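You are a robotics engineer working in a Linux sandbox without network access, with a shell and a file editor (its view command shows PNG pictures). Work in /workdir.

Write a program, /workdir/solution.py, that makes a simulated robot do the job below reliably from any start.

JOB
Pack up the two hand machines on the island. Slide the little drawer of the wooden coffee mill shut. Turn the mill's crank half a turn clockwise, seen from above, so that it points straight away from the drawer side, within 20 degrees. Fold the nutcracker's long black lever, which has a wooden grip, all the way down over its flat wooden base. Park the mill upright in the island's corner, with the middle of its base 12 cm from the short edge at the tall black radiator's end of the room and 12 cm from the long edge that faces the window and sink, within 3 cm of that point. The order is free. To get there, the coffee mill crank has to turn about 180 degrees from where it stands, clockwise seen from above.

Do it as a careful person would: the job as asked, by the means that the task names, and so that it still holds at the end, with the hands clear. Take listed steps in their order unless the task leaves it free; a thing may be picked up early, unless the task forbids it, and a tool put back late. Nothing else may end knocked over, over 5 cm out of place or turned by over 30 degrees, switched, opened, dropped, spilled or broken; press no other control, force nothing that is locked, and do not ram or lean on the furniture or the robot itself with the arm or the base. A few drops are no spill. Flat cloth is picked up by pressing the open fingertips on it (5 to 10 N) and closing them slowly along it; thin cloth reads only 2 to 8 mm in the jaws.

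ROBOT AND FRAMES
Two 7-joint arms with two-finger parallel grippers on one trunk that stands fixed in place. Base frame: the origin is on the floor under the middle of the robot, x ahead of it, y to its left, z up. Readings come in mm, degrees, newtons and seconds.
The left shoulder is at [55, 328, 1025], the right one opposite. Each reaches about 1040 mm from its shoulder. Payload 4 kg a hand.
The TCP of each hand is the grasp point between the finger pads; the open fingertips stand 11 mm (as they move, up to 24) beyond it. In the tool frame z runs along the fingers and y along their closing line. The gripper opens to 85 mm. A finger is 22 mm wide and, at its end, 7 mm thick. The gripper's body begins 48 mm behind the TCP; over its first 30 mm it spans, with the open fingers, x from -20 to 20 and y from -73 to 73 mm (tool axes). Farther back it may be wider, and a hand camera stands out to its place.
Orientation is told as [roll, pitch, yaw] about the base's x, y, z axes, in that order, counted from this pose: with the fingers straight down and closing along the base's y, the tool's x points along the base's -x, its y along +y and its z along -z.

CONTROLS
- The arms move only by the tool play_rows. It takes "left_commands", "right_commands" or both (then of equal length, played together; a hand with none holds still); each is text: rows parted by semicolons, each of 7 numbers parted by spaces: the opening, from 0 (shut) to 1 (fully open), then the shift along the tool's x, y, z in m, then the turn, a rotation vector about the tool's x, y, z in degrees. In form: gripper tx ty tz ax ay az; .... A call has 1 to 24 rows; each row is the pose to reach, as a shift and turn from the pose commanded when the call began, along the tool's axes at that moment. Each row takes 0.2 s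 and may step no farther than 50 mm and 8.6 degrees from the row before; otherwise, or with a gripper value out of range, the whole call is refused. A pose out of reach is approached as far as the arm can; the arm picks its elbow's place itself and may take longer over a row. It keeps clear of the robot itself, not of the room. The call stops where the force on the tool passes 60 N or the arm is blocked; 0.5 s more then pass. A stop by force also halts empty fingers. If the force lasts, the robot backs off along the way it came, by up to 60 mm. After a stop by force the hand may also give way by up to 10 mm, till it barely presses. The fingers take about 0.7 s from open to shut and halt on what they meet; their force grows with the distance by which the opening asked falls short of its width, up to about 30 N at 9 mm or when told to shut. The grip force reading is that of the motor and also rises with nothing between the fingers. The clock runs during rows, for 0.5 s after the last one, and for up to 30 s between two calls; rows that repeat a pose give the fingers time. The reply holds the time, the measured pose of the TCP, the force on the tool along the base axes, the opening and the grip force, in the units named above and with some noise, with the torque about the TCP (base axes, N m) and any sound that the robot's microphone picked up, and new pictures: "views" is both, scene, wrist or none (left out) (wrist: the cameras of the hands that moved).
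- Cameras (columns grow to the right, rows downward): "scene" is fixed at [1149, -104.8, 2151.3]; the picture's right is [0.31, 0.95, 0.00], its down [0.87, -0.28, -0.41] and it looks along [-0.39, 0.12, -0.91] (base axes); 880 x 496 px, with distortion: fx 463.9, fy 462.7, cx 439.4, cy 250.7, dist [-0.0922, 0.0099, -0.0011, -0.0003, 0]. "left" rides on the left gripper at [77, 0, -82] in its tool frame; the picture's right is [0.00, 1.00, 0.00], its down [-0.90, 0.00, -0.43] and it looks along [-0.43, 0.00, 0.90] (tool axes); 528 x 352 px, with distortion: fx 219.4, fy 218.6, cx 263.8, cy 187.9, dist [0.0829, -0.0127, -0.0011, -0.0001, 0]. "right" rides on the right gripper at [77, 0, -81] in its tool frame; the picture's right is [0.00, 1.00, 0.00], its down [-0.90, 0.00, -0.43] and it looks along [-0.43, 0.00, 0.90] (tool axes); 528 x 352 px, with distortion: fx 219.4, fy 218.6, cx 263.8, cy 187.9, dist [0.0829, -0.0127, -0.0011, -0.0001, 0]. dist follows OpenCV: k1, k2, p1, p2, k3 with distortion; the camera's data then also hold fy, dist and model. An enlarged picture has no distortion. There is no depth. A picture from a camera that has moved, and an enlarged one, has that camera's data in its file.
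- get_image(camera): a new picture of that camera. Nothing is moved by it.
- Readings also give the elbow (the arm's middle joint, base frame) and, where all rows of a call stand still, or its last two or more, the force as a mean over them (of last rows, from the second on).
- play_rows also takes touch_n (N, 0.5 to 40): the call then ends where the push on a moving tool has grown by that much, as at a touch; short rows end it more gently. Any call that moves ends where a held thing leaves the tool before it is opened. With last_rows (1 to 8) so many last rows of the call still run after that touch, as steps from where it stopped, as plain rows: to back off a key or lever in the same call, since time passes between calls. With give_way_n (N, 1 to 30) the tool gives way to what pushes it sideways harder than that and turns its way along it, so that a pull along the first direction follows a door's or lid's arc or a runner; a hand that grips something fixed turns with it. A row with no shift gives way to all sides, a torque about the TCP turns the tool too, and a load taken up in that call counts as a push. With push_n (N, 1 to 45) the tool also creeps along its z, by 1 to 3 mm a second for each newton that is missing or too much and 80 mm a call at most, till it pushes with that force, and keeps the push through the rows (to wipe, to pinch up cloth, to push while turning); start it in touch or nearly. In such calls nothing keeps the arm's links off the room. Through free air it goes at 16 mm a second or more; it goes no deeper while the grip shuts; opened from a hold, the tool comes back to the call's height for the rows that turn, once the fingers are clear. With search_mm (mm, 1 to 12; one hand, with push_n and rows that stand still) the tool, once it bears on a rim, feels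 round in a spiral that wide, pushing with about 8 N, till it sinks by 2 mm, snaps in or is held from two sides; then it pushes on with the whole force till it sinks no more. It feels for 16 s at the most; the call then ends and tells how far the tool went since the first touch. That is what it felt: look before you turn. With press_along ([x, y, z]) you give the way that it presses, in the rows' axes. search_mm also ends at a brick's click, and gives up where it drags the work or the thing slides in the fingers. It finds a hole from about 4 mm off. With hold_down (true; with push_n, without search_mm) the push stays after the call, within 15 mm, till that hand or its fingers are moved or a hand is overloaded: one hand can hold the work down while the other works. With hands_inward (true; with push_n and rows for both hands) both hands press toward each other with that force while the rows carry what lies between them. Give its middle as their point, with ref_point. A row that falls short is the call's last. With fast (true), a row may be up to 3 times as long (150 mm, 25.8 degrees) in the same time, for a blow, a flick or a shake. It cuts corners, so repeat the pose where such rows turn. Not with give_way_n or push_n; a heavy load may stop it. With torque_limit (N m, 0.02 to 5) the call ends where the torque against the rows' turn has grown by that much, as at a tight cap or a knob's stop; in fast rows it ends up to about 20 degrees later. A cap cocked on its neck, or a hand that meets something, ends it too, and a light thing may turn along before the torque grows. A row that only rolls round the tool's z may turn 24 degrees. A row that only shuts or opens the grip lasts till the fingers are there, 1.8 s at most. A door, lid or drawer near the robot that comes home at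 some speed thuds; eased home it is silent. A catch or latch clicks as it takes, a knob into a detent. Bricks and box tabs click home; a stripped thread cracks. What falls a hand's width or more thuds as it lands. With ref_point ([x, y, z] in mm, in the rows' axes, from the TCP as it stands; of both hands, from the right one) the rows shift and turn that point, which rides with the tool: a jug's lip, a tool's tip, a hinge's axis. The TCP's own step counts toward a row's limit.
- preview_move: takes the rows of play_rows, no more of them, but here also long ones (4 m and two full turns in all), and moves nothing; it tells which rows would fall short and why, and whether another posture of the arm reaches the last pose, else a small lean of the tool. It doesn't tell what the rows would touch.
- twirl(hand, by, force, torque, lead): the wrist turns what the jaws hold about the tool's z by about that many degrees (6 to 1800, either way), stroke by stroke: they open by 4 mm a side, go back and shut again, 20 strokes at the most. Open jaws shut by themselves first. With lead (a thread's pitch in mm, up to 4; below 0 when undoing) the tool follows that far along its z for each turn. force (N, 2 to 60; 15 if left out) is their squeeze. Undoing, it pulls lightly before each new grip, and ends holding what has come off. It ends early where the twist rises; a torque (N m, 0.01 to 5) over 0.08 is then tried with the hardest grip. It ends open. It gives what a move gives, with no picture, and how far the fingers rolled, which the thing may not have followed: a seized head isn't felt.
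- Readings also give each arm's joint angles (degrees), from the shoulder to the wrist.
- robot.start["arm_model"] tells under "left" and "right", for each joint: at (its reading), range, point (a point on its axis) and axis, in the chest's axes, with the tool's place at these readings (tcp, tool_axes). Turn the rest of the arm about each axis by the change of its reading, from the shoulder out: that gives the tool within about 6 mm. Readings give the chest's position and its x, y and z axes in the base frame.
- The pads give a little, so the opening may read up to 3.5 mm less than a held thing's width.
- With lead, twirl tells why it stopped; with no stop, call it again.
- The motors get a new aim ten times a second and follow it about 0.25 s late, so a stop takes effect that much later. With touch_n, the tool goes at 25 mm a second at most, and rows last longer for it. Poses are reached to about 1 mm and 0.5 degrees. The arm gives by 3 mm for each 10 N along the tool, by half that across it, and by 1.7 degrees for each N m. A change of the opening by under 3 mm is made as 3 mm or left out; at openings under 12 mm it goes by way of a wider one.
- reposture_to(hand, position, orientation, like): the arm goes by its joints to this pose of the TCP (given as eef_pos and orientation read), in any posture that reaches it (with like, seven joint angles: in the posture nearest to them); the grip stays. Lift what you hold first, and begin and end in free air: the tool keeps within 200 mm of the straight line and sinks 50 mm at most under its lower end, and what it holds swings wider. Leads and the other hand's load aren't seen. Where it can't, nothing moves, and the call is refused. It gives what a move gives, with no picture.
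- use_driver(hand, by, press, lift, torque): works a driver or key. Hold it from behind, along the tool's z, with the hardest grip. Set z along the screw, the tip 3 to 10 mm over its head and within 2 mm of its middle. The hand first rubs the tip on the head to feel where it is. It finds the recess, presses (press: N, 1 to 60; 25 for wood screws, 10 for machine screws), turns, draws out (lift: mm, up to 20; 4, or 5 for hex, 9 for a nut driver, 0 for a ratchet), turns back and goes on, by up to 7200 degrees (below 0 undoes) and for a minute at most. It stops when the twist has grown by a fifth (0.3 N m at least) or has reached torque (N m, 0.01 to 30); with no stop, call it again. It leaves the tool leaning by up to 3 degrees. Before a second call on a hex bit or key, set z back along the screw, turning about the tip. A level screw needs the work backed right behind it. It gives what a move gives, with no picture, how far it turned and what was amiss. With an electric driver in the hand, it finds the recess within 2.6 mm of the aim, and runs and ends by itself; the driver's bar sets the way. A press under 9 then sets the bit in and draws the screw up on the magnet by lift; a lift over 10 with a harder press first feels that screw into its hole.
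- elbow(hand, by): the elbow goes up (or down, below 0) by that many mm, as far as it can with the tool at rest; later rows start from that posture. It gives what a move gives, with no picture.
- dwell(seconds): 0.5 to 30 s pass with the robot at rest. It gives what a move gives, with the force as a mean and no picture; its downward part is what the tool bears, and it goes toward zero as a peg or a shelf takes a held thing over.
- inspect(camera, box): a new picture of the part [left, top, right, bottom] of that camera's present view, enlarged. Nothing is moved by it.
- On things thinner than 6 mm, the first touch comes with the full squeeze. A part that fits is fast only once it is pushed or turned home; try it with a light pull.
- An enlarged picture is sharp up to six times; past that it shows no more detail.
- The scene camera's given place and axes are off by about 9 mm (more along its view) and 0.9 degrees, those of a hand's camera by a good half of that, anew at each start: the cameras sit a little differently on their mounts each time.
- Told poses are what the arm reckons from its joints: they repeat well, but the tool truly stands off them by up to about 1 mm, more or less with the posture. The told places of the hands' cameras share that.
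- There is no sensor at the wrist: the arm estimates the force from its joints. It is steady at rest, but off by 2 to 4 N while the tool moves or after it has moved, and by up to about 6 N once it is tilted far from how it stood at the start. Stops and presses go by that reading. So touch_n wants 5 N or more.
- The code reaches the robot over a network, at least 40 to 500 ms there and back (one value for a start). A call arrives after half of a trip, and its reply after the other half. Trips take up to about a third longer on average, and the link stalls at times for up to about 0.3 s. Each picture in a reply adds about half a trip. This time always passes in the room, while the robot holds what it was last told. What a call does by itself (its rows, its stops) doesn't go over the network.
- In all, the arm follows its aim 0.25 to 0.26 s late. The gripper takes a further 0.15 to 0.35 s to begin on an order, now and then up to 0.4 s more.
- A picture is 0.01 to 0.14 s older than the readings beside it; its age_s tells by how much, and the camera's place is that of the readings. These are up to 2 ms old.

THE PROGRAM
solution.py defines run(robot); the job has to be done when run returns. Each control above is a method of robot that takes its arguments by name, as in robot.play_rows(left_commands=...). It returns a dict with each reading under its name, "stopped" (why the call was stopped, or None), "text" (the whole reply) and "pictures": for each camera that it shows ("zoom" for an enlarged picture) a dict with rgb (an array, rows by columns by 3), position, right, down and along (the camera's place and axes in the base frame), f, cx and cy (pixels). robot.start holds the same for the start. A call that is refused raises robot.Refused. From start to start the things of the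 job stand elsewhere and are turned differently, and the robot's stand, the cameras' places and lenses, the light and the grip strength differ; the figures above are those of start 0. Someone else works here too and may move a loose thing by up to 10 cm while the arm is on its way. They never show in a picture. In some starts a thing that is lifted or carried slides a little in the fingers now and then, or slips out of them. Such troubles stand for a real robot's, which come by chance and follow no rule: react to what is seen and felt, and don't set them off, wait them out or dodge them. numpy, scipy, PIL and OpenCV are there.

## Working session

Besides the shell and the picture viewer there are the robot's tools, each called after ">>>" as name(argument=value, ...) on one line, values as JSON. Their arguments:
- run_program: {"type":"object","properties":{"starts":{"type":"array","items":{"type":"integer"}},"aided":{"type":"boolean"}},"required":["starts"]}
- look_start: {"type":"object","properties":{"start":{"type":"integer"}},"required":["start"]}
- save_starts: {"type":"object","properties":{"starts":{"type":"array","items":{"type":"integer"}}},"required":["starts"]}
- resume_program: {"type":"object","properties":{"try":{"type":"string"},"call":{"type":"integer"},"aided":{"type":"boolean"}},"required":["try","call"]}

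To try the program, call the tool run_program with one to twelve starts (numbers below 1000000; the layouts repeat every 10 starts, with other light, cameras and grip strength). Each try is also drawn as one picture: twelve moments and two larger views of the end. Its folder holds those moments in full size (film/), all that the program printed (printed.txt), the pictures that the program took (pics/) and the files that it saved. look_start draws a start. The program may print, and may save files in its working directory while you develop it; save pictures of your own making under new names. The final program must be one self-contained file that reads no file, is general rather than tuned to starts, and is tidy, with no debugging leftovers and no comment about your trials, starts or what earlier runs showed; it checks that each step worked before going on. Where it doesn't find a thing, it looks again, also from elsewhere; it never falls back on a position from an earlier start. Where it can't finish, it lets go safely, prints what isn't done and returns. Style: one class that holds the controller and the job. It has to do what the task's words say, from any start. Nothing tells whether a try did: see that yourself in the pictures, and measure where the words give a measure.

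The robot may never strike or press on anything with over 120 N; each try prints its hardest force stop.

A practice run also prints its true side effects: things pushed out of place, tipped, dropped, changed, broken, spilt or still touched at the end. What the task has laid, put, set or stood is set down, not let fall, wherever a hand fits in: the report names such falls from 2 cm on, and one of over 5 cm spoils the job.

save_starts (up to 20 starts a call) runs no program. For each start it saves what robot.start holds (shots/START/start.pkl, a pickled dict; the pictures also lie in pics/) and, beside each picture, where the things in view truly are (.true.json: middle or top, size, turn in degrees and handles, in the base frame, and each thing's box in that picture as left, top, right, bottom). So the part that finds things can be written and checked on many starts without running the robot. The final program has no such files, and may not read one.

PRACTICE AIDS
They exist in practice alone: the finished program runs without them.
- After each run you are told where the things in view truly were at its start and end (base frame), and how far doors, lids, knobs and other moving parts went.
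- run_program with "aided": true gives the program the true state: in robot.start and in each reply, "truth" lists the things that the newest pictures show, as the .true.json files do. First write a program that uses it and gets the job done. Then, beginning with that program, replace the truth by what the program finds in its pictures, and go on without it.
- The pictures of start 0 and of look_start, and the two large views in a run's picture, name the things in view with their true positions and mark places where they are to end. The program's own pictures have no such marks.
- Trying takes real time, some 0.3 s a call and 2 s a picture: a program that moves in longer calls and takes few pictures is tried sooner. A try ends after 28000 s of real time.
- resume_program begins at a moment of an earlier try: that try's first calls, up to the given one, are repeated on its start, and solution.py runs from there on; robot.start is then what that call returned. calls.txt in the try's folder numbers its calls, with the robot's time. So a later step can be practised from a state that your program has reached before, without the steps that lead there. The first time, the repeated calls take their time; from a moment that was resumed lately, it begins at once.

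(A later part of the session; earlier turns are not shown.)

>>> resume_program(try="014_start7", call=6, aided=true)

```text
start 7: the program ran to its end; ended at 75 s after 20 calls; force stops 0; side effects: mill is still touched; nutcracker lever was not taken as far as it goes; picture: runs/015_start7/film.png
truly, at the start (base frame, mm): coffee mill drawer middle [765.0, -14.0, 945.0], slid to 50.0 (shut 0.0, open 70.0); coffee mill crank middle [773.0, -26.0, 1098.0], turned to 90.0 degrees (shut 0.0, open 360.0); nutcracker lever middle [884.0, 106.0, 1112.0], turned to 74.9 degrees (shut 75.0, open 0.0); coffee mill middle [808.0, -75.0, 985.0], turned -145.0 degrees; island far end top [850.0, 20.0, 910.0], turned -180.0 degrees; front right hob knob middle [497.0, 535.0, 928.0], turned to 0.0 degrees (shut 0.0, open 150.0); rear right hob knob middle [497.0, 605.0, 928.0], turned to 0.0 degrees (shut 0.0, open 150.0); front right burner cap middle [640.0, 525.0, 941.0], turned 180.0 degrees; front left hob knob middle [497.0, 675.0, 928.0], turned to 0.0 degrees (shut 0.0, open 150.0)
truly, at the end (base frame, mm): coffee mill drawer middle [640.0, -74.0, 945.0], slid to 50.3 (shut 0.0, open 70.0); coffee mill crank middle [653.0, -84.0, 1098.0], turned to 95.0 degrees (shut 0.0, open 360.0); nutcracker lever middle [884.0, 106.0, 1112.0], turned to 74.9 degrees (shut 75.0, open 0.0); coffee mill middle [682.0, -136.0, 985.0], turned -146.0 degrees; island far end top [850.0, 20.0, 910.0], turned -180.0 degrees; bench nutcracker middle [795.0, 106.0, 947.0], turned -180.0 degrees; front right hob knob middle [497.0, 535.0, 928.0], turned to 0.0 degrees (shut 0.0, open 150.0); rear right hob knob middle [497.0, 605.0, 928.0], turned to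 0.0 degrees (shut 0.0, open 150.0); front right burner cap middle [640.0, 525.0, 941.0], turned 180.0 degrees; front left hob knob middle [497.0, 675.0, 928.0], turned to 0.0 degrees (shut 0.0, open 150.0)
truly, parts that move: coffee mill drawer slides from 0 (shut) to 70 (open) mm: 50 at the start, 50 to 50.3 on the way, 50.3 at the end; coffee mill crank turns from 0 (shut) to 360 (open) degrees: 90 at the start, 90 to 95 on the way, 95 at the end; nutcracker lever turns from 75 (shut) to 0 (open) degrees: 74.9 at the start, 74.9 to 74.9 on the way, 74.9 at the end; front right hob knob turns from 0 (shut) to 150 (open) degrees: 0 at the start, 0 to 0 on the way, 0 at the end; rear right hob knob turns from 0 (shut) to 150 (open) degrees: 0 at the start, 0 to 0 on the way, 0 at the end; front left hob knob turns from 0 (shut) to 150 (open) degrees: 0 at the start, 0 to 0 on the way, 0 at the end
in 41.6 e [ 0.2 -0.   0.3] rot [ 0.1 -0.   0.2] z116 F [ 1.1 -1.3  1.9] g 85.1 0.0 0 
shut 43.7 e [ 1.4 -3.6 -0.3] rot [0.1 0.  0.1] z115 F [ 1.5 -4.4  2.3] g 76.6 0.0 0 
lift 45.3 e [  0.9  -1.  -19.2] rot [-0.6  1.  -0.2] z116 F [  1.4  -2.6 -13.6] g 75.9 2.0 1 
   46.9 e [  1.1  -0.6 -18.9] rot [-0.4  0.9 -0. ] z117 F [  1.4  -3.3 -13. ] g 75.9 2.0 1 
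   48.4 e [  1.1  -0.4 -19. ] rot [-0.4  0.9 -0.1] z116 F [  1.3  -3.  -13.2] g 75.9 2.0 2 
   50.0 e [  1.1  -0.4 -19. ] rot [-0.4  0.9 -0. ] z116 F [  1.3  -3.  -13.1] g 75.9 2.0 2 
lift 51.2 e [  1.5  -0.1 -28.7] rot [-0.8  1.4 -0. ] z117 F [  1.3  -2.6 -13.3] g 75.9 2.0 2 
   52.8 e [  1.5  -0.1 -28.7] rot [-0.8  1.4 -0.1] z117 F [  1.2  -2.5 -13.3] g 75.9 2.0 2 
moved 55.1 e [  1.7  -9.  -23.7] rot [-2.2  3.1 -1.1] z122 F [  1.7   2.3 -15.4] g 75.9 7.0 6 
   56.7 e [  1.2  -8.2 -23.4] rot [-2.2  3.1 -1.2] z122 F [  1.6   1.9 -15.5] g 75.9 8.0 7 
moved 59.1 e [ -0.8 -10.2 -29.5] rot [-3.2  4.3 -1.3] z116 F [  1.4   0.7 -14.2] g 76.6 2.0 1 
   60.7 e [  0.   -9.9 -28.4] rot [-3.2  4.2 -1.3] z117 F [  1.8   0.7 -14.3] g 76.6 2.0 2 
back 63.0 e [  0.9  -3.2 -13.8] rot [-1.1  1.8 -0.4] z132 F [  0.1   1.6 -16.1] g 76.6 17.0 4 
down 65.6 e [ 0.  -1.   2.2] rot [ 0.2 -0.1  0.1] z118 F [-1.9 -2.8 -8.9] g 76.6 2.0 2 
   67.2 e [ 0.  -1.   2.2] rot [ 0.2 -0.1  0.2] z118 F [-1.7 -2.9 -8.9] g 76.6 2.0 2 
   68.8 e [ 0.  -1.1  2.2] rot [ 0.1 -0.1  0.1] z118 F [-1.8 -3.  -9.1] g 76.6 2.0 2 
open 70.6 e [-0.1 -0.9  5.3] rot [ 0.4 -0.7  0.1] z121 F [-2.5 -1.1 -0.9] g 85.1 0.0 0 
   72.2 e [-0.1 -0.9  5.3] rot [ 0.4 -0.7  0.1] z121 F [-2.6 -1.  -0.8] g 85.1 0.0 0 
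   73.7 e [-0.1 -0.9  5.3] rot [ 0.4 -0.7  0.1] z121 F [-2.6 -1.  -0.8] g 85.1 0.0 0 
   75.3 e [-0.1 -0.9  5.3] rot [ 0.4 -0.7  0.1] z121 F [-2.5 -1.  -0.8] g 85.1 0.0 0
```

```bash
cd /workdir
cat dev/p2_vision.py
```

```text
class Stuck(Exception):
    """The job cannot go on."""


class PackUp:
    """The controller and the job."""

    def __init__(self, robot):
        self.robot = robot
        self.reading = robot.start
        self.state = np.zeros(31)
        self.state[[SLOTS['top'], DRAWER_AT, LEVER_AT]] = ISLAND_HEIGHT, 50, 75
        spread = [7, 7, 12, 0.7, 0.7, 0.7] + [4, 4, 4, 0.4, 0.4, 0.4] * 2 + [2] + [UNSURE] * 12
        self.covariance = np.diag(np.square(spread))
        self.known = set()
        self.failed = set()
        self.set_up_arms()

    # ---------------------------------------------------------------- models

    @staticmethod
    def frames(thing, state):
        """Rotation and origin of each link of a thing, in the base frame."""
        x, y, yaw, *joints = state[SLOTS[thing]]
        axes, origin = turn(UP, yaw), np.array([x, y, state[SLOTS['top']]])
        links = {BODY: (axes, origin)}
        if thing == 'mill':
            links[CRANK] = turn(UP, yaw - joints[0]), origin
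            links[DRAWER] = axes, origin + axes[:, 0] * joints[1]
        elif thing == 'nutcracker':
            links[LEVER] = axes @ turn(-ACROSS, joints[0]), origin + LEVER_PIVOT
        return links

    def point(self, thing, local, link=BODY, state=None):
        axes, origin = self.frames(thing, self.state if state is None else state)[link]
        return origin + np.asarray(local, float) @ axes.T

    def inland(self, points):
        """How far inside the island's edges these points lie, seen from above."""
        axes, origin = self.frames('island', self.state)[BODY]
        slab = MODELS['island'][0]
        return np.min((slab.half - np.abs((points - origin) @ axes - slab.middle))[..., :2], -1)

    @staticmethod
    def altered(state, index, value):
        state = state.copy()
        state[index] = value
        return state

    def loosen(self, thing, spread):
        """Admits that a thing may have moved by about this much."""
        index = np.arange(len(self.state))[SLOTS[thing]]
        self.covariance[index, index] += np.square(spread)

    # ---------------------------------------------------------------- pictures

    @staticmethod
    def pixels(picture, points):
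        """Where points of the base frame lie in a picture, and whether they do."""
        local = (points - picture['position']) @ np.array([picture[k] for k in ('right', 'down', 'along')]).T
        depth = np.maximum(local[..., 2], 1e-3)
        x, y = np.clip(local[..., 0] / depth, -1.6, 1.6), np.clip(local[..., 1] / depth, -1.6, 1.6)
        k1, k2, p1, p2, k3 = picture.get('dist', np.zeros(5))
        r2 = x * x + y * y
        gain = 1 + r2 * (k1 + r2 * (k2 + r2 * k3))
        column = picture['cx'] + picture['f'] * (x * gain + 2 * p1 * x * y + p2 * (r2 + 2 * x * x))
        row = picture['cy'] + picture.get('fy', picture['f']) * (y * gain + 2 * p2 * x * y + p1 * (r2 + 2 * y * y))
        height, width = picture['rgb'].shape[:2]
        inside = (local[..., 2] > 0) & (r2 < 2.5) & (column > 1) & (column < width - 2) & (row > 1) & (row < height - 2)
        return column.astype(np.float32), row.astype(np.float32), inside

    def make_view(self, camera, picture, target, extent, grain, plumb=False):
        """Redraws a picture round a target, grain mm to a pixel, facing it or straight down."""
        origin = np.array(picture['position'], float)
        mount = np.array([picture[k] for k in ('right', 'down', 'along')], float)
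        along = -UP if plumb else unit(target - origin)
        right = unit(np.cross(mount[1], along))
        axes = np.array([right, np.cross(along, right), along])
        local = axes @ (target - origin)
        size = 12 * int(extent / grain / 6)
        view = SimpleNamespace(camera=camera, origin=origin, mount=mount, axes=axes, grain=grain, size=size,
                               f=local[2] / grain, centre=size / 2 - local[:2] / grain, range=local[2])
        grid = np.stack(np.meshgrid(np.arange(size), np.arange(size)), -1)
        column, row, inside = self.pixels(picture, origin + 100 * self.rays(view, grid)[1])
        source = picture['rgb'].astype(np.float32)
        source = cv2.GaussianBlur(source, (0, 0), max(0.5, 0.5 * picture['f'] / view.f))
        view.rgb = cv2.remap(source, column, row, cv2.INTER_LINEAR)
        eye, rays = self.rays(view, grid[1::3, 1::3], self.state[SLOTS[camera]])
        hidden = cv2.dilate(self.behind_robot(camera, eye, rays).astype(np.uint8), np.ones((3, 3)))
        view.free = inside & (np.kron(hidden, np.ones((3, 3))) == 0)
        view.ground = eye + rays * ((self.state[SLOTS['top']] - eye[2]) / np.minimum(rays[..., 2:], -1e-3))
        self.weigh_colours(view)
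        return view

    def behind_robot(self, camera, eye, rays):
        """Which of these lines of sight meet an arm, a hand or the robot's post."""
        hidden = np.zeros(rays.shape[:-1], bool)
        for centres, radii in [self.body_now(hand, camera != hand) for hand in SIDE] + [self.post]:
            offset = centres - eye
            least = np.sqrt(np.maximum(np.sum(offset ** 2, -1) - radii ** 2, 1.0))
            hidden |= np.any(rays.astype(np.float32) @ offset.T.astype(np.float32) > least, -1)
        return hidden

    def weigh_colours(self, view):
        """Tells for each pixel how dark and how wooden it is, against the island's top."""
        usable = view.free[1::3, 1::3].copy()
        if 'island' in self.known:
            on_top = usable & (self.inland(view.ground) > 15)
            usable = on_top if on_top.sum() > 200 else usable
        samples = view.rgb[1::3, 1::3][usable] if usable.any() else np.ones((1, 3))
        samples = samples[samples.sum(1) >= np.percentile(samples.sum(1), 45)]
        blueness = samples[:, 2] / (samples.sum(1) + 1)
        top = np.median(samples[blueness >= np.percentile(blueness, 30)], 0) + 1
        red, green, blue = np.moveaxis(view.rgb / top, -1, 0).astype(np.float32)
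        view.light = (red + green + blue) / 3
        view.warm = cv2.GaussianBlur(np.log((red + green + 0.16) / (2 * blue + 0.16)), (0, 0), 0.7)
        ruddy = cv2.GaussianBlur(np.log((red + 0.08) / (green + 0.08)), (0, 0), 0.7)
        view.pink = ruddy - 0.6 * view.warm
        pale = np.minimum((-view.pink - 0.03) / 0.025, np.minimum(view.warm / 0.05, (view.light - 0.5) / 0.2))
        wood = np.clip(np.maximum((view.warm - 0.15) / 0.1, pale), -0.7, 1) - np.clip((ruddy - 0.45) / 0.1, 0, 1.7)
        dark = np.clip((0.45 - view.light) / 0.2, -1, 1) - 0.7 * np.clip(wood, 0, 1)
        view.votes = np.dstack([dark, wood, -0.7 * np.clip(np.maximum(dark, wood), 0, 1)]) * view.free[..., None]

    @staticmethod
    def eye(view, error):
        """The view's place and axes, given a mounting error of its camera."""
        if error is None:
            return view.origin, view.axes
        twist = Rotation.from_rotvec(error[3:] @ view.mount, degrees=True).as_matrix()
        return view.origin + error[:3] @ view.mount, view.axes @ twist.T

    def rays(self, view, spots, error=None):
        origin, axes = self.eye(view, error)
        return origin, unit(((spots - view.centre) / view.f) @ axes[:2] + axes[2])

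    def projector(self, view, error):
        origin, axes = self.eye(view, error)

        def project(points):
            local = (points - origin) @ axes.T
            return view.centre + view.f * local[..., :2] / np.maximum(local[..., 2:], 10.0)
        return project

    # ---------------------------------------------------------------- coarse matching

    def silhouette(self, view, thing, state, shrink):
        """Draws where a thing would be dark, wooden and bordered by bare top."""
        project, links = self.projector(view, state[SLOTS[view.camera]]), self.frames(thing, state)
        size = view.size // shrink
        shades = np.zeros((size, size), np.uint8)
        for part in MODELS[thing]:
            axes, origin = links[part.link]
            spots = (project(part.corners @ axes.T + origin) + 0.5) / shrink - 0.5
            cv2.fillConvexPoly(shades, cv2.convexHull((spots * 8).astype(np.int32)), part.shade, shift=3)
        width = 2 * round(12 / view.grain / shrink) + 1
        border = cv2.dilate(shades, np.ones((width, width))).astype(bool) & (shades == 0)
        return np.dstack([shades == DARK, shades == WOOD, border]).astype(np.float32)

    @staticmethod
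    def shrunk(image, shrink):
        return cv2.resize(image.astype(np.float32), None, fx=1 / shrink, fy=1 / shrink, interpolation=cv2.INTER_AREA)

    def search(self, view, thing, state, offsets, reach, yaws, shrink):
        """The best state within reach of any offset, at any of the changes of yaw."""
        pad = int(reach / view.grain / shrink) + 1
        votes = np.pad(self.shrunk(view.votes, shrink), ((pad, pad), (pad, pad), (0, 0)))
        first, error = SLOTS[thing].start, state[SLOTS[view.camera]]
        middle = self.point(thing, MIDDLE[thing], state=state)
        best_score, best = -np.inf, state
        for offset in offsets:
            for yaw in yaws:
                trial = state.copy()
                trial[first + 2] += yaw
                trial[first:first + 2] += (middle - self.point(thing, MIDDLE[thing], state=trial))[:2] + offset
                shape = self.silhouette(view, thing, trial, shrink)
                left, top, width, height = cv2.boundingRect(shape.any(-1).astype(np.uint8))
                if width * height == 0:
                    continue
                scores = cv2.matchTemplate(votes[top:top + height + 2 * pad, left:left + width + 2 * pad],
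                                           shape[top:top + height, left:left + width], cv2.TM_CCORR)
                _, score, _, peak = cv2.minMaxLoc(scores)
                if score > best_score:
                    anchor = self.point(thing, MIDDLE[thing], state=trial)
                    spot = self.projector(view, error)(anchor) + (np.array(peak) - pad) * shrink
                    eye, ray = self.rays(view, spot, error)
                    shift = (eye + ray * (anchor[2] - eye[2]) / min(ray[2], -0.05) - anchor)[:2]
                    trial[first:first + 2] += shift * min(1.0, 1.5 * reach / (np.linalg.norm(shift) + 1e-6))
                    best_score, best = score, trial
        return best

    def read_joints(self, view, thing, state):
        """Tries all settings of a thing's joints; what is hidden keeps its setting."""
        votes = self.shrunk(view.votes, 2)
        habit = 120 / (2 * view.grain) ** 2

        def best(state, index, values, quarters=(0,)):
            trials, scores = [], []
            for quarter in quarters:
                for value in values:
                    trial = state.copy()
                    trial[index] = value
                    if quarter:
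                        trial[[SLOTS[thing].start + 2, CRANK_AT]] += quarter
                    change = min(abs(wrap(value - self.state[index])) / 15, 1.0) + abs(quarter) / 90
                    trials.append(trial)
                    scores.append(np.sum(self.silhouette(view, thing, trial, 2)[..., :2] * votes[..., :2]) - habit * change)
            return trials[int(np.argmax(scores))]

        if thing == 'nutcracker':
            return best(state, LEVER_AT, np.arange(0, 78, 3.0))
        state = best(state, CRANK_AT, state[CRANK_AT] + np.arange(0, 360, 5.0))
        state = best(state, DRAWER_AT, np.arange(0, 71, 5.0), (0, 90, -90, 180))
        state[CRANK_AT] = wrap(state[CRANK_AT] - 90) + 90
        return state

    # ---------------------------------------------------------------- fine matching

    def shade_seen(self, view, thing, state, spots):
        """The shade of the model's nearest part at these spots of a view, or -1."""
        eye, rays = self.rays(view, spots, state[SLOTS[view.camera]])
        links = self.frames(thing, state)
        nearest, shade = np.full(len(spots), np.inf), np.full(len(spots), -1)
        for part in MODELS[thing]:
            axes, origin = links[part.link]
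            slope = rays @ axes @ part.planes[:, :3].T
            height = part.planes[:, :3] @ ((eye - origin) @ axes) + part.planes[:, 3]
            reach = -height / np.where(np.abs(slope) < 1e-9, 1e-9, slope)
            enter, leave = np.where(slope < 0, reach, 0).max(1), np.where(slope >= 0, reach, np.inf).min(1)
            hit = (enter < leave) & (enter < nearest)
            nearest[hit], shade[hit] = enter[hit], part.shade
        return shade

    def outline(self, view, thing, state, link=None):
        """Points on the model's edges that part two shades and are in plain sight."""
        project, links = self.projector(view, state[SLOTS[view.camera]]), self.frames(thing, state)
        rows = []
        for number, part in enumerate(MODELS[thing]):
            if link not in (None, part.link):
                continue
            axes, origin = links[part.link]
            spots = project(part.corners @ axes.T + origin)
            ring = cv2.convexHull(spots.astype(np.float32), returnPoints=False).ravel()
            ring = np.append(ring, ring[0])
            sides = np.diff(spots[ring], axis=0)
            run = np.append(0, np.cumsum(np.linalg.norm(sides, axis=1)))
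            marks = np.arange(1.5, run[-1], max(3.0, run[-1] / 600))
            local = np.stack([np.interp(marks, run, part.corners[ring, k]) for k in range(3)], -1)
            tangent = unit(sides[np.searchsorted(run, marks) - 1])
            rows.append(np.column_stack([local, project(local @ axes.T + origin), tangent[:, 1], -tangent[:, 0],
                                         np.full(len(marks), number)]))
        rows = np.vstack(rows)
        rows = rows[np.all((rows[:, 3:5] > 4) & (rows[:, 3:5] < view.size - 5), 1)]
        spots, normals, parts = rows[:, 3:5], rows[:, 5:7], rows[:, 7].astype(int)
        inner = np.array([part.shade for part in MODELS[thing]])[parts]
        outer = self.shade_seen(view, thing, state, spots + 0.5 * normals)
        keep = (self.shade_seen(view, thing, state, spots - 0.5 * normals) == inner) & (outer != inner)
        keep &= self.shade_seen(view, thing, state, spots + 2 * normals) == outer
        for step in (-3, 3):
            column, row = np.round(spots + step * normals).astype(int).T
            keep &= view.free[row, column]
        return SimpleNamespace(local=rows[keep, :3], spots=spots[keep], normals=normals[keep], inner=inner[keep],
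                               outer=outer[keep], links=np.array([part.link for part in MODELS[thing]])[parts[keep]])

    @staticmethod
    def find_edges(view, outline, span):
        """For each outline point, how far out the matching edge lies, and how strong it is."""
        if not len(outline.spots):
            return np.zeros(0), np.zeros(0)
        steps = np.arange(-span - 1, span + 1.1, 0.5)
        grid = (outline.spots[:, None] + steps[:, None] * outline.normals[:, None]).astype(np.float32)

        def slope(image):
            profile = cv2.remap(image, grid, None, cv2.INTER_LINEAR, borderMode=cv2.BORDER_REPLICATE)
            return (profile[:, 4:] - profile[:, :-4]) / 2

        light, warm = slope(np.sqrt(view.light + 0.1)) / 0.025, slope(view.warm - view.pink) / 0.018
        inner, outer = outline.inner[:, None], outline.outer[:, None]
        strength = np.select([inner == DARK, outer == DARK, inner == WOOD],
                             [light, -light, np.where(warm < -0.5, np.hypot(warm, light), 0)],
                             np.hypot(light, slope(view.pink) / 0.005))
        steps = steps[2:-2]
        peak = np.clip(np.argmax(strength * (1 - 0.4 * (steps / span) ** 2), 1), 1, len(steps) - 2)
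        before, at, after = (strength[np.arange(len(peak)), peak + k] for k in (-1, 0, 1))
        return steps[peak] + 0.5 * np.clip((after - before) / np.maximum(2 * (2 * at - before - after), 1e-6), -1, 1), at

    def fit(self, view, thing, state):
        """Pulls the model onto the picture's edges; gives the state and what the picture says of it."""
        state, start = state.copy(), state.copy()
        own, lens = (np.arange(len(state))[SLOTS[name]] for name in (thing, view.camera))
        free = np.concatenate([own, lens])
        hold = np.concatenate([np.full(len(own), 12.0), np.sqrt(np.diag(self.covariance)[lens]) + [1, 1, 1, 0.1, 0.1, 0.1]])
        for span in (9, 7, 5, 4, 3, 3):
            outline = self.outline(view, thing, state)
            if len(outline.spots) < 40:
                return None
            offsets, strength = self.find_edges(view, outline, span)

            def across(trial):
                points = np.zeros_like(outline.local)
                for link, (axes, origin) in self.frames(thing, trial).items():
                    points[outline.links == link] = outline.local[outline.links == link] @ axes.T + origin
                spots = self.projector(view, trial[SLOTS[view.camera]])(points)
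                return np.sum((spots - outline.spots) * outline.normals, 1)

            slopes = np.zeros((len(offsets), len(state)))
            for index in [*free, SLOTS['top']]:
                slopes[:, index] = across(state + 0.05 * np.eye(len(state))[index]) / 0.05
            step = np.zeros(len(state))
            for _ in range(6):
                misfit = offsets - slopes @ step
                weights = np.clip(strength - 0.7, 0, 1) / (1 + (3.5 * misfit / span) ** 2) ** 2 / 2.5 ** 2
                weighted = slopes[:, free].T * weights
                step[free] = np.linalg.solve(weighted @ slopes[:, free] + np.diag(hold ** -2),
                                             weighted @ offsets + (start - state)[free] * hold ** -2)
            state += step
        agrees = (strength > 1) & (np.abs(misfit) < 1.5)
        return SimpleNamespace(state=state, view=view, information=(slopes.T * weights) @ slopes,
                               pull=slopes.T @ (weights * misfit), share=agrees.mean(), count=agrees.sum(), merit=np.sum(agrees - 0.6),
                               agrees={link: agrees[outline.links == link] for link in self.frames(thing, state)})

    def recheck_joints(self, thing, fit):
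        """Where a moving part misses its edges, finds the setting that meets most of them."""
        for link, (index, settings) in JOINTS[thing].items():
            if np.sum(fit.agrees[link] - 0.7) < -2:
                trials = np.repeat([fit.state], len(settings), 0)
                trials[:, index] = settings
                scores = []
                for trial in trials:
                    offsets, strength = self.find_edges(fit.view, self.outline(fit.view, thing, trial, link), 3)
                    scores.append(np.sum(((strength > 1.3) & (np.abs(offsets) < 2)) - 0.6))
                other = self.fit(fit.view, thing, trials[int(np.argmax(scores))])
                if other and np.sum(other.agrees[link] - 0.6) > np.sum(fit.agrees[link] - 0.6) + 2:
                    fit = other
        return fit

    def absorb(self, thing, fit):
        """Merges a fit into the estimate; a thing that stands elsewhere now starts afresh."""
        size, lens = len(self.state), SLOTS[fit.view.camera]
        wobble = np.diag(np.square([0.7, 0.7, 0.7 + 0.004 * fit.view.range] + [0.04 if fit.view.camera == 'scene' else 0.2] * 3))
        leak = fit.information[:, lens] @ np.linalg.inv(fit.information[lens, lens] + np.linalg.inv(wobble))
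        information, pull = fit.information - leak @ fit.information[lens], fit.pull - leak @ fit.pull[lens]

        def merge(prior, covariance):
            certainty = np.linalg.inv(covariance)
            after = np.linalg.inv(certainty + information)
            step = after @ (pull + certainty @ (prior - fit.state))
            drift = fit.state + step - prior
            return drift @ certainty @ drift + step @ information @ step - 2 * pull @ step, fit.state + step, after

        own = np.arange(size)[SLOTS[thing]]
        prior, covariance = self.state.copy(), self.covariance.copy()
        prior[own] = fit.state[own]
        covariance[own], covariance[:, own] = 0, 0
        covariance[own, own] = np.square([UNSURE] * 3 + [6.0] * (len(own) - 3))
        afresh, steady = merge(prior, covariance), merge(self.state, self.covariance)
        moved = thing not in self.known or steady[0] > afresh[0] + 30
        _, self.state, self.covariance = afresh if moved else steady
        self.known.add(thing)

    # ---------------------------------------------------------------- finding things

    def island_guesses(self, view):
        """Likely places of the island, best first: a pinkish top with a black hob in it."""
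        free = cv2.erode(self.shrunk(view.free, 2), np.ones((5, 5))) > 0.99

        def rim(image, faint):
            dy, dx = np.gradient(cv2.GaussianBlur(self.shrunk(image, 2), (0, 0), 2.0))
            scale = free / (np.hypot(dx, dy) + faint)
            return -np.gradient(dx * scale, axis=1) - np.gradient(dy * scale, axis=0)

        pink = np.where((view.pink > 0.15) | (view.light < 0.15), -0.05, view.pink)
        dark = np.clip((0.4 - view.light) / 0.2, 0, 1)
        votes = np.dstack([rim(pink, 0.003), rim(dark, 0.05), self.shrunk(dark - 0.5, 2) * free])
        votes = np.pad(votes.astype(np.float32), ((60, 60), (60, 60), (0, 0)))
        centre = np.array([700.0, -460.0, 0.0])
        grid = np.stack(np.meshgrid(np.arange(-110, 111), np.arange(-110, 111)), -1) * 10.0 @ view.axes[:2]
        guesses = []
        for yaw in np.arange(0, 360, 3.0):
            local = grid @ turn(UP, yaw) + centre
            beyond_top, beyond_hob = (np.max(np.abs(local - p.middle)[..., :2] - p.half[:2], -1) for p in MODELS['island'])
            top = np.clip(0.5 - beyond_top / 20, 0, 1) * np.clip((1650 - local[..., 0]) / 400, 0, 1)
            hob = np.clip(0.5 - beyond_hob / 20, 0, 1)
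            shape = np.dstack([top, hob, 0.03 * (2 * hob - top)]).astype(np.float32)
            _, score, _, peak = cv2.minMaxLoc(cv2.matchTemplate(votes, shape, cv2.TM_CCORR))
            eye, ray = self.rays(view, (np.array(peak) + 50) * 2 + 0.5, self.state[SLOTS[view.camera]])
            corner = eye + ray * (self.state[SLOTS['top']] - eye[2]) / ray[2] - turn(UP, yaw) @ centre
            guesses.append((score, corner[0], corner[1], yaw))
        return [guess[1:] for guess in sorted(guesses, reverse=True) if np.hypot(*guess[1:3]) < 1600]

    def find_island(self, camera, picture):
        """Finds the top by its hob and its edges; the parking corner is left of the way to the hob."""
        ahead = np.array(picture['along'])
        target = picture['position'] + ahead * (self.state[SLOTS['top']] - picture['position'][2]) / min(ahead[2], -0.3)
        view = self.make_view(camera, picture, target, 1500, 5.0, plumb=True)
        for guess in self.island_guesses(view)[:12]:
            fit = self.fit(view, 'island', self.altered(self.state, SLOTS['island'], guess))
            if fit:
                middle = self.point('island', MIDDLE['island'], state=fit.state)
                fit = self.fit(self.make_view(camera, picture, middle, EXTENT['island'], 2.5, plumb=True), 'island', fit.state)
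            if fit and fit.share > 0.65 and fit.count > 250:
                return fit
        return None

    def match(self, thing, camera, picture, state, reach, all_round=False):
        """Looks for a thing within reach of where a state puts it; gives the fit if it is good."""
        middle = self.point(thing, MIDDLE[thing], state=state)
        depth = np.linalg.norm(middle - picture['position'])
        grain = max(1.0, 0.8 * depth / picture['f'])
        view = self.make_view(camera, picture, middle, EXTENT[thing] + reach, grain)
        shrink = 3 if grain < 1.5 else 2
        if reach > 0:
            stride = min(reach, depth / 10)
            marks = np.arange(-round(reach / stride / 2), round(reach / stride / 2) + 0.5) * 2 * stride
            yaws = np.arange(-180, 180, 10.0) if all_round else np.arange(-30, 31, 10.0)
            state = self.search(view, thing, state, [(a, b) for a in marks for b in marks], stride, yaws, 2 * shrink)
        for _ in range(2):
            state = self.search(view, thing, state, [(0, 0)], 12, np.arange(-6, 7, 3.0), shrink)
            state = self.read_joints(view, thing, state)
        fit = self.fit(view, thing, state)
        if fit and fit.share > 0.45:
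            fit = self.recheck_joints(thing, fit)
        return fit if fit and fit.share > 0.58 and fit.count * grain > 130 else None

    def spot_anywhere(self, thing, camera, picture):
        """Searches a picture for a thing all over the island's end."""
        middle = self.point('island', (380, -460, MIDDLE[thing][2]))
        view = self.make_view(camera, picture, middle, 750, 3.0, plumb=True)
        view.votes *= np.kron(self.inland(view.ground) > -120, np.ones((3, 3)))[..., None]
        state = self.state.copy()
        state[SLOTS[thing].start:SLOTS[thing].start + 2] += (middle - self.point(thing, MIDDLE[thing]))[:2]
        offsets = self.point('island', [(u, v, 0) for u in (130, 380, 630) for v in (-130, -350, -570, -790)]) - middle
        state = self.search(view, thing, state, offsets[:, :2], 140, np.arange(0, 360, 10.0), 2)
        return self.match(thing, camera, picture, state, 20)
```

```bash
cd /workdir; cat dev/t4.py dev/tv.py dev/build.sh; grep -n "measure" runs/012_start7/log.txt | cut -c1-170 | head -40
```

```text
# offline planner run: plans are taken to work as drafted
exec(open('/workdir/dev/tv.py').read())
def simulate(J,verbose=True):
    J.known={'island','mill','nutcracker'}; q={h:J.rest[h] for h in SIDE}; out=[]; t=time.time()
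    for n in range(14):
        p=J.next_plan()
        if not p: break
        r=J.route(p.hand,q[p.hand],p.posture)
        e=J.ease(J.inverse(p.hand,p.positions,p.axes)).min(); tilt=np.degrees(np.arccos(-p.axes[[0,-1],2,2])).round().astype(int)
        s=p.after; d={LEVER:f'{s[27]:.0f}',CRANK:f'{s[22]:.0f}',DRAWER:'','carry':f'{s[19]:.0f},{s[20]:.0f} dy{s[21]-J.state[21]:.0f}'}[p.name[0]]
        out.append(f'{p.name[0]}[{p.hand[0]} {d} t{tilt[0]}-{tilt[1]} e{e:.1f} r{r and len(r)}]')
        if not r: J.failed.add(p.name); continue
        J.state=p.after.copy()
        w=J.way_to(p.hand,p.positions[-1],p.axes[-1],p.opening,J.state); q={h:J.rest[h] for h in SIDE}; q[p.hand]=J.inverse(p.hand,w[:1],p.axes[-1])[0]
        if not J.route(p.hand,q[p.hand],J.rest[p.hand]): out.append('NOPARK')
    return J.left_to_do(J.state),out,time.time()-t
if __name__=='__main__':
  for i in map(int,sys.argv[1:]):
    J,d,T=load(i); J.state=T; left,out,t=simulate(J); print(i,left,' '.join(out),f'{t:.0f}s',flush=True)
import sys,json,pickle,time,os
os.chdir('/workdir')
exec(''.join(open(f'dev/{n}.py').read() for n in ('p1_head','p2_vision','p3_motion','p4_job') if os.path.exists(f'dev/{n}.py')))
np.set_printoptions(precision=1,suppress=True,linewidth=200)
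def truth_state(T,s):
    T={x['name']:x for x in T}; s=s.copy()
    m=T.get('coffee mill')
    if m: s[19:22]=*m['centre'][:2],m['yaw']-90
    if 'coffee mill crank' in T: s[22]=T['coffee mill crank']['now']-90
    if 'coffee mill drawer' in T: s[23]=T['coffee mill drawer']['now']
    l=T.get('nutcracker lever')
    if l:
        n=T.get('bench nutcracker')
        s[24:28]=*l['pivot'][:2],n['yaw'] if n else np.degrees(np.arctan2(l['axis'][1],l['axis'][0]))+90,l['now']
    i=T.get('island far end')
    if i: s[28:31]=*(np.array(i['top'])+turn(UP,i['yaw']-90)@[-356.8,459.1,0])[:2],i['yaw']-90
    return s
def diff(a,b):
    d=a-b; d[[21,22,26,30]]=wrap(d[[21,22,26,30]]); return d
def draw(J,view,thing,state,z=2,gam=.7):
    im=(255*(np.clip(view.rgb,0,255)/255)**gam); im[~view.free]=im[~view.free]*.7+[0,0,70]
    im=cv2.resize(im.astype(np.uint8),None,fx=z,fy=z,interpolation=cv2.INTER_CUBIC)
    o=J.outline(view,thing,state)
    if len(o.spots):
        off,st=J.find_edges(view,o,3)
        for p,a,b in zip(o.spots,off,st): cv2.circle(im,tuple((((p+.5)*z-.5)*8).astype(int).tolist()),6,(0,255,0) if b>1 and abs(a)<1.5 else (255,0,0),-1,cv2.LINE_AA,3)
    return im
def sheet(ims,n,size,fn='pics/z.png'):
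    ims=[cv2.resize(i,(size,size),interpolation=cv2.INTER_AREA) for i in ims]
    ims+=[ims[0]*0]*(-len(ims)%n)
    cv2.imwrite(fn,np.vstack([np.hstack(ims[i:i+n]) for i in range(0,len(ims),n)])[...,::-1])
def load(i):
    d=pickle.load(open(f'shots/{i}/start.pkl','rb')); J=PackUp(SimpleNamespace(start=d))
    return J,d,truth_state(json.load(open(f'shots/{i}/pics/000_scene.true.json'))['things'],J.state)
cd /workdir; cat dev/p1_head.py dev/p2_vision.py dev/p3_motion.py dev/p4_job.py > solution.py
[ "$1" = hook ] && cat dev/hook.py >> solution.py
python -m py_compile solution.py; rm -rf __pycache__; wc -l solution.py
8:44  measure mill scene True ['0.90/377'] err [-2.4  0.6 -0.1 -0.6 -0.7] sd [7.8 7.4 0.7 0.6 0.7]
9:44  measure nutcracker scene True ['0.95/463'] err [-1.4 -1.3 -0.1 -0.2] sd [8.4 7.1 0.7 0.3]
12:52  measure mill right True ['0.78/296'] err [ 0.3 -0.3  0.4 -0.4 -1.4] sd [3.7 3.7 0.4 0.4 0.6]
13:52  measure mill scene True ['0.90/380'] err [ 0.4 -0.1  0.4 -0.5 -0.9] sd [3.7 3.7 0.4 0.4 0.5]
15:64  measure mill right True ['0.77/290'] err [ 4.   1.5  0.2 -0.6 -1.3] sd [1.3 1.1 0.4 0.3 0.4]
16:64  measure mill scene True ['0.92/391'] err [ 4.   1.6  0.2 -0.6 -1. ] sd [1.3 1.1 0.4 0.3 0.4]
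23:90  measure nutcracker left True ['0.86/266'] err [ 5.  -0.   0.1 -0.5] sd [1.9 1.6 0.3 0.2]
24:90  measure nutcracker scene True ['0.94/462'] err [ 5.   0.1  0.1 -0.5] sd [1.8 1.5 0.3 0.2]
27:99  measure nutcracker left True ['0.90/292'] err [ 4.8  0.1  0.1 -0.5] sd [1.8 1.5 0.3 0.2]
36:123  measure nutcracker left True ['0.78/120'] err [ 5.8  0.  -0.   0.3] sd [3.6 2.6 0.6 0.4]
37:123  measure nutcracker scene True ['0.93/500'] err [ 4.3 -0.2  0.  -0.2] sd [2.  1.7 0.3 0.3]
43:137  measure nutcracker left True ['0.92/240'] err [ 3.1 -0.1  0.1 -0.3] sd [1.6 1.6 0.2 0.2]
44:137  measure nutcracker scene True ['0.91/489'] err [ 3.2 -0.1  0.1 -0.4] sd [1.5 1.5 0.2 0.2]
47:146  measure nutcracker left True ['0.88/289'] err [ 3.2 -0.1  0.1 -0.3] sd [1.4 1.4 0.2 0.2]
57:179  measure nutcracker left True ['0.84/183'] err [2.  0.1 0.4 0.7] sd [2.5 2.6 0.4 0.8]
58:179  measure nutcracker scene True ['0.93/529'] err [ 3.8  0.3  0.2 -0.1] sd [1.6 1.6 0.2 0.5]
67:204  measure mill right True ['0.85/230'] err [   4.7    1.5    0.1 -110.6   -1.8] sd [1.7 1.9 0.6 1.  1.1]
68:204  measure mill scene True ['0.89/381'] err [ 2.7  0.8  0.2 -0.7  0. ] sd [1.6 1.6 0.3 0.6 0.7]
71:215  measure mill right True ['0.84/248'] err [ 3.   1.   0.2 -0.1 -1.1] sd [1.1 1.3 0.3 0.4 0.6]
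80:240  measure mill right True ['0.87/272'] err [ 3.4 -0.1  0.5  0.7 -0.1] sd [1.7 1.4 0.5 0.8 0.6]
81:240  measure mill scene True ['0.89/384'] err [ 3.1 -0.   0.3 -0.3 -0. ] sd [1.3 1.1 0.3 0.5 0.5]
87:254  measure mill right True ['0.65/130', '0.65/124'] err [  5.7   3.4  -0.3  -1.  -40.3] sd [2.1 3.5 1.6 1.7 2.8]
88:254  measure mill scene True ['0.84/360'] err [ 2.8  0.1  0.1 -1.  -5.1] sd [1.5 1.5 0.3 0.7 0.7]
91:272  measure mill right True ['0.71/171', '0.70/168'] err [ 3.1 -0.5  0.1 -1.  -4.9] sd [1.1 1.3 0.3 0.6 0.7]
102:312  measure mill right True ['0.72/154', '0.74/156'] err [ 5.   0.1  0.4 -0.8 -3. ] sd [2.2 3.4 1.1 1.2 1.7]
103:312  measure mill scene True ['0.83/350'] err [ 4.1  0.4  0.3 -0.9 -0.5] sd [1.2 1.4 0.3 0.5 0.6]
106:322  measure mill right True ['0.75/232'] err [ 4.   0.7  0.2 -0.9 -0.8] sd [1.1 1.3 0.3 0.5 0.5]
107:322  measure mill scene True ['0.82/346'] err [ 3.9  0.5  0.2 -0.9 -0.6] sd [1.  1.1 0.2 0.4 0.4]
110:332  measure mill right True ['0.72/207', '0.71/206'] err [ 3.7  0.5  0.1 -0.9 -0.8] sd [0.9 1.1 0.2 0.3 0.4]
121:375  measure mill right True [None, '0.81/231'] err [ 3.4  2.  -0.6 -0.4  0.1] sd [2.  2.4 0.7 1.  3.4]
122:375  measure mill scene True ['0.85/357'] err [ 3.   1.  -0.3 -0.5  0.2] sd [1.2 1.4 0.3 0.6 0.6]
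125:385  measure mill right True ['0.84/265'] err [ 2.8  1.2 -0.3 -0.4 -0. ] sd [1.1 1.2 0.3 0.5 0.6]
126:385  measure mill scene True ['0.85/356'] err [ 2.8  1.  -0.3 -0.5  0.1] sd [1.  1.1 0.2 0.4 0.4]
129:396  measure mill right True ['0.75/256', '0.76/251'] err [ 2.6  0.9 -0.4 -0.5  0.1] sd [0.9 1.  0.2 0.4 0.4]
140:432  measure mill right True ['0.83/269'] err [ 2.8  0.9 -0.4 -0.6 -0.2] sd [1.7 1.8 0.5 0.8 0.6]
141:432  measure mill scene True ['0.84/356'] err [ 3.1  0.7 -0.3 -0.7  0. ] sd [1.1 1.2 0.3 0.6 0.5]
144:437  measure mill right True ['0.85/273'] err [ 3.1  0.7 -0.3 -0.7  0.1] sd [1.  1.1 0.2 0.5 0.4]
145:437  measure mill scene True ['0.83/352'] err [ 3.2  0.6 -0.3 -0.7  0.1] sd [0.9 1.  0.2 0.4 0.4]
148:449  measure mill right True ['0.74/250', '0.74/252'] err [ 3.1  0.5 -0.3 -0.6  0.2] sd [0.9 0.9 0.2 0.3 0.4]
159:486  measure mill right True ['0.79/250'] err [ 3.7  0.9 -0.4 -0.8  2.8] sd [1.8 2.1 0.6 0.9 2.3]
```

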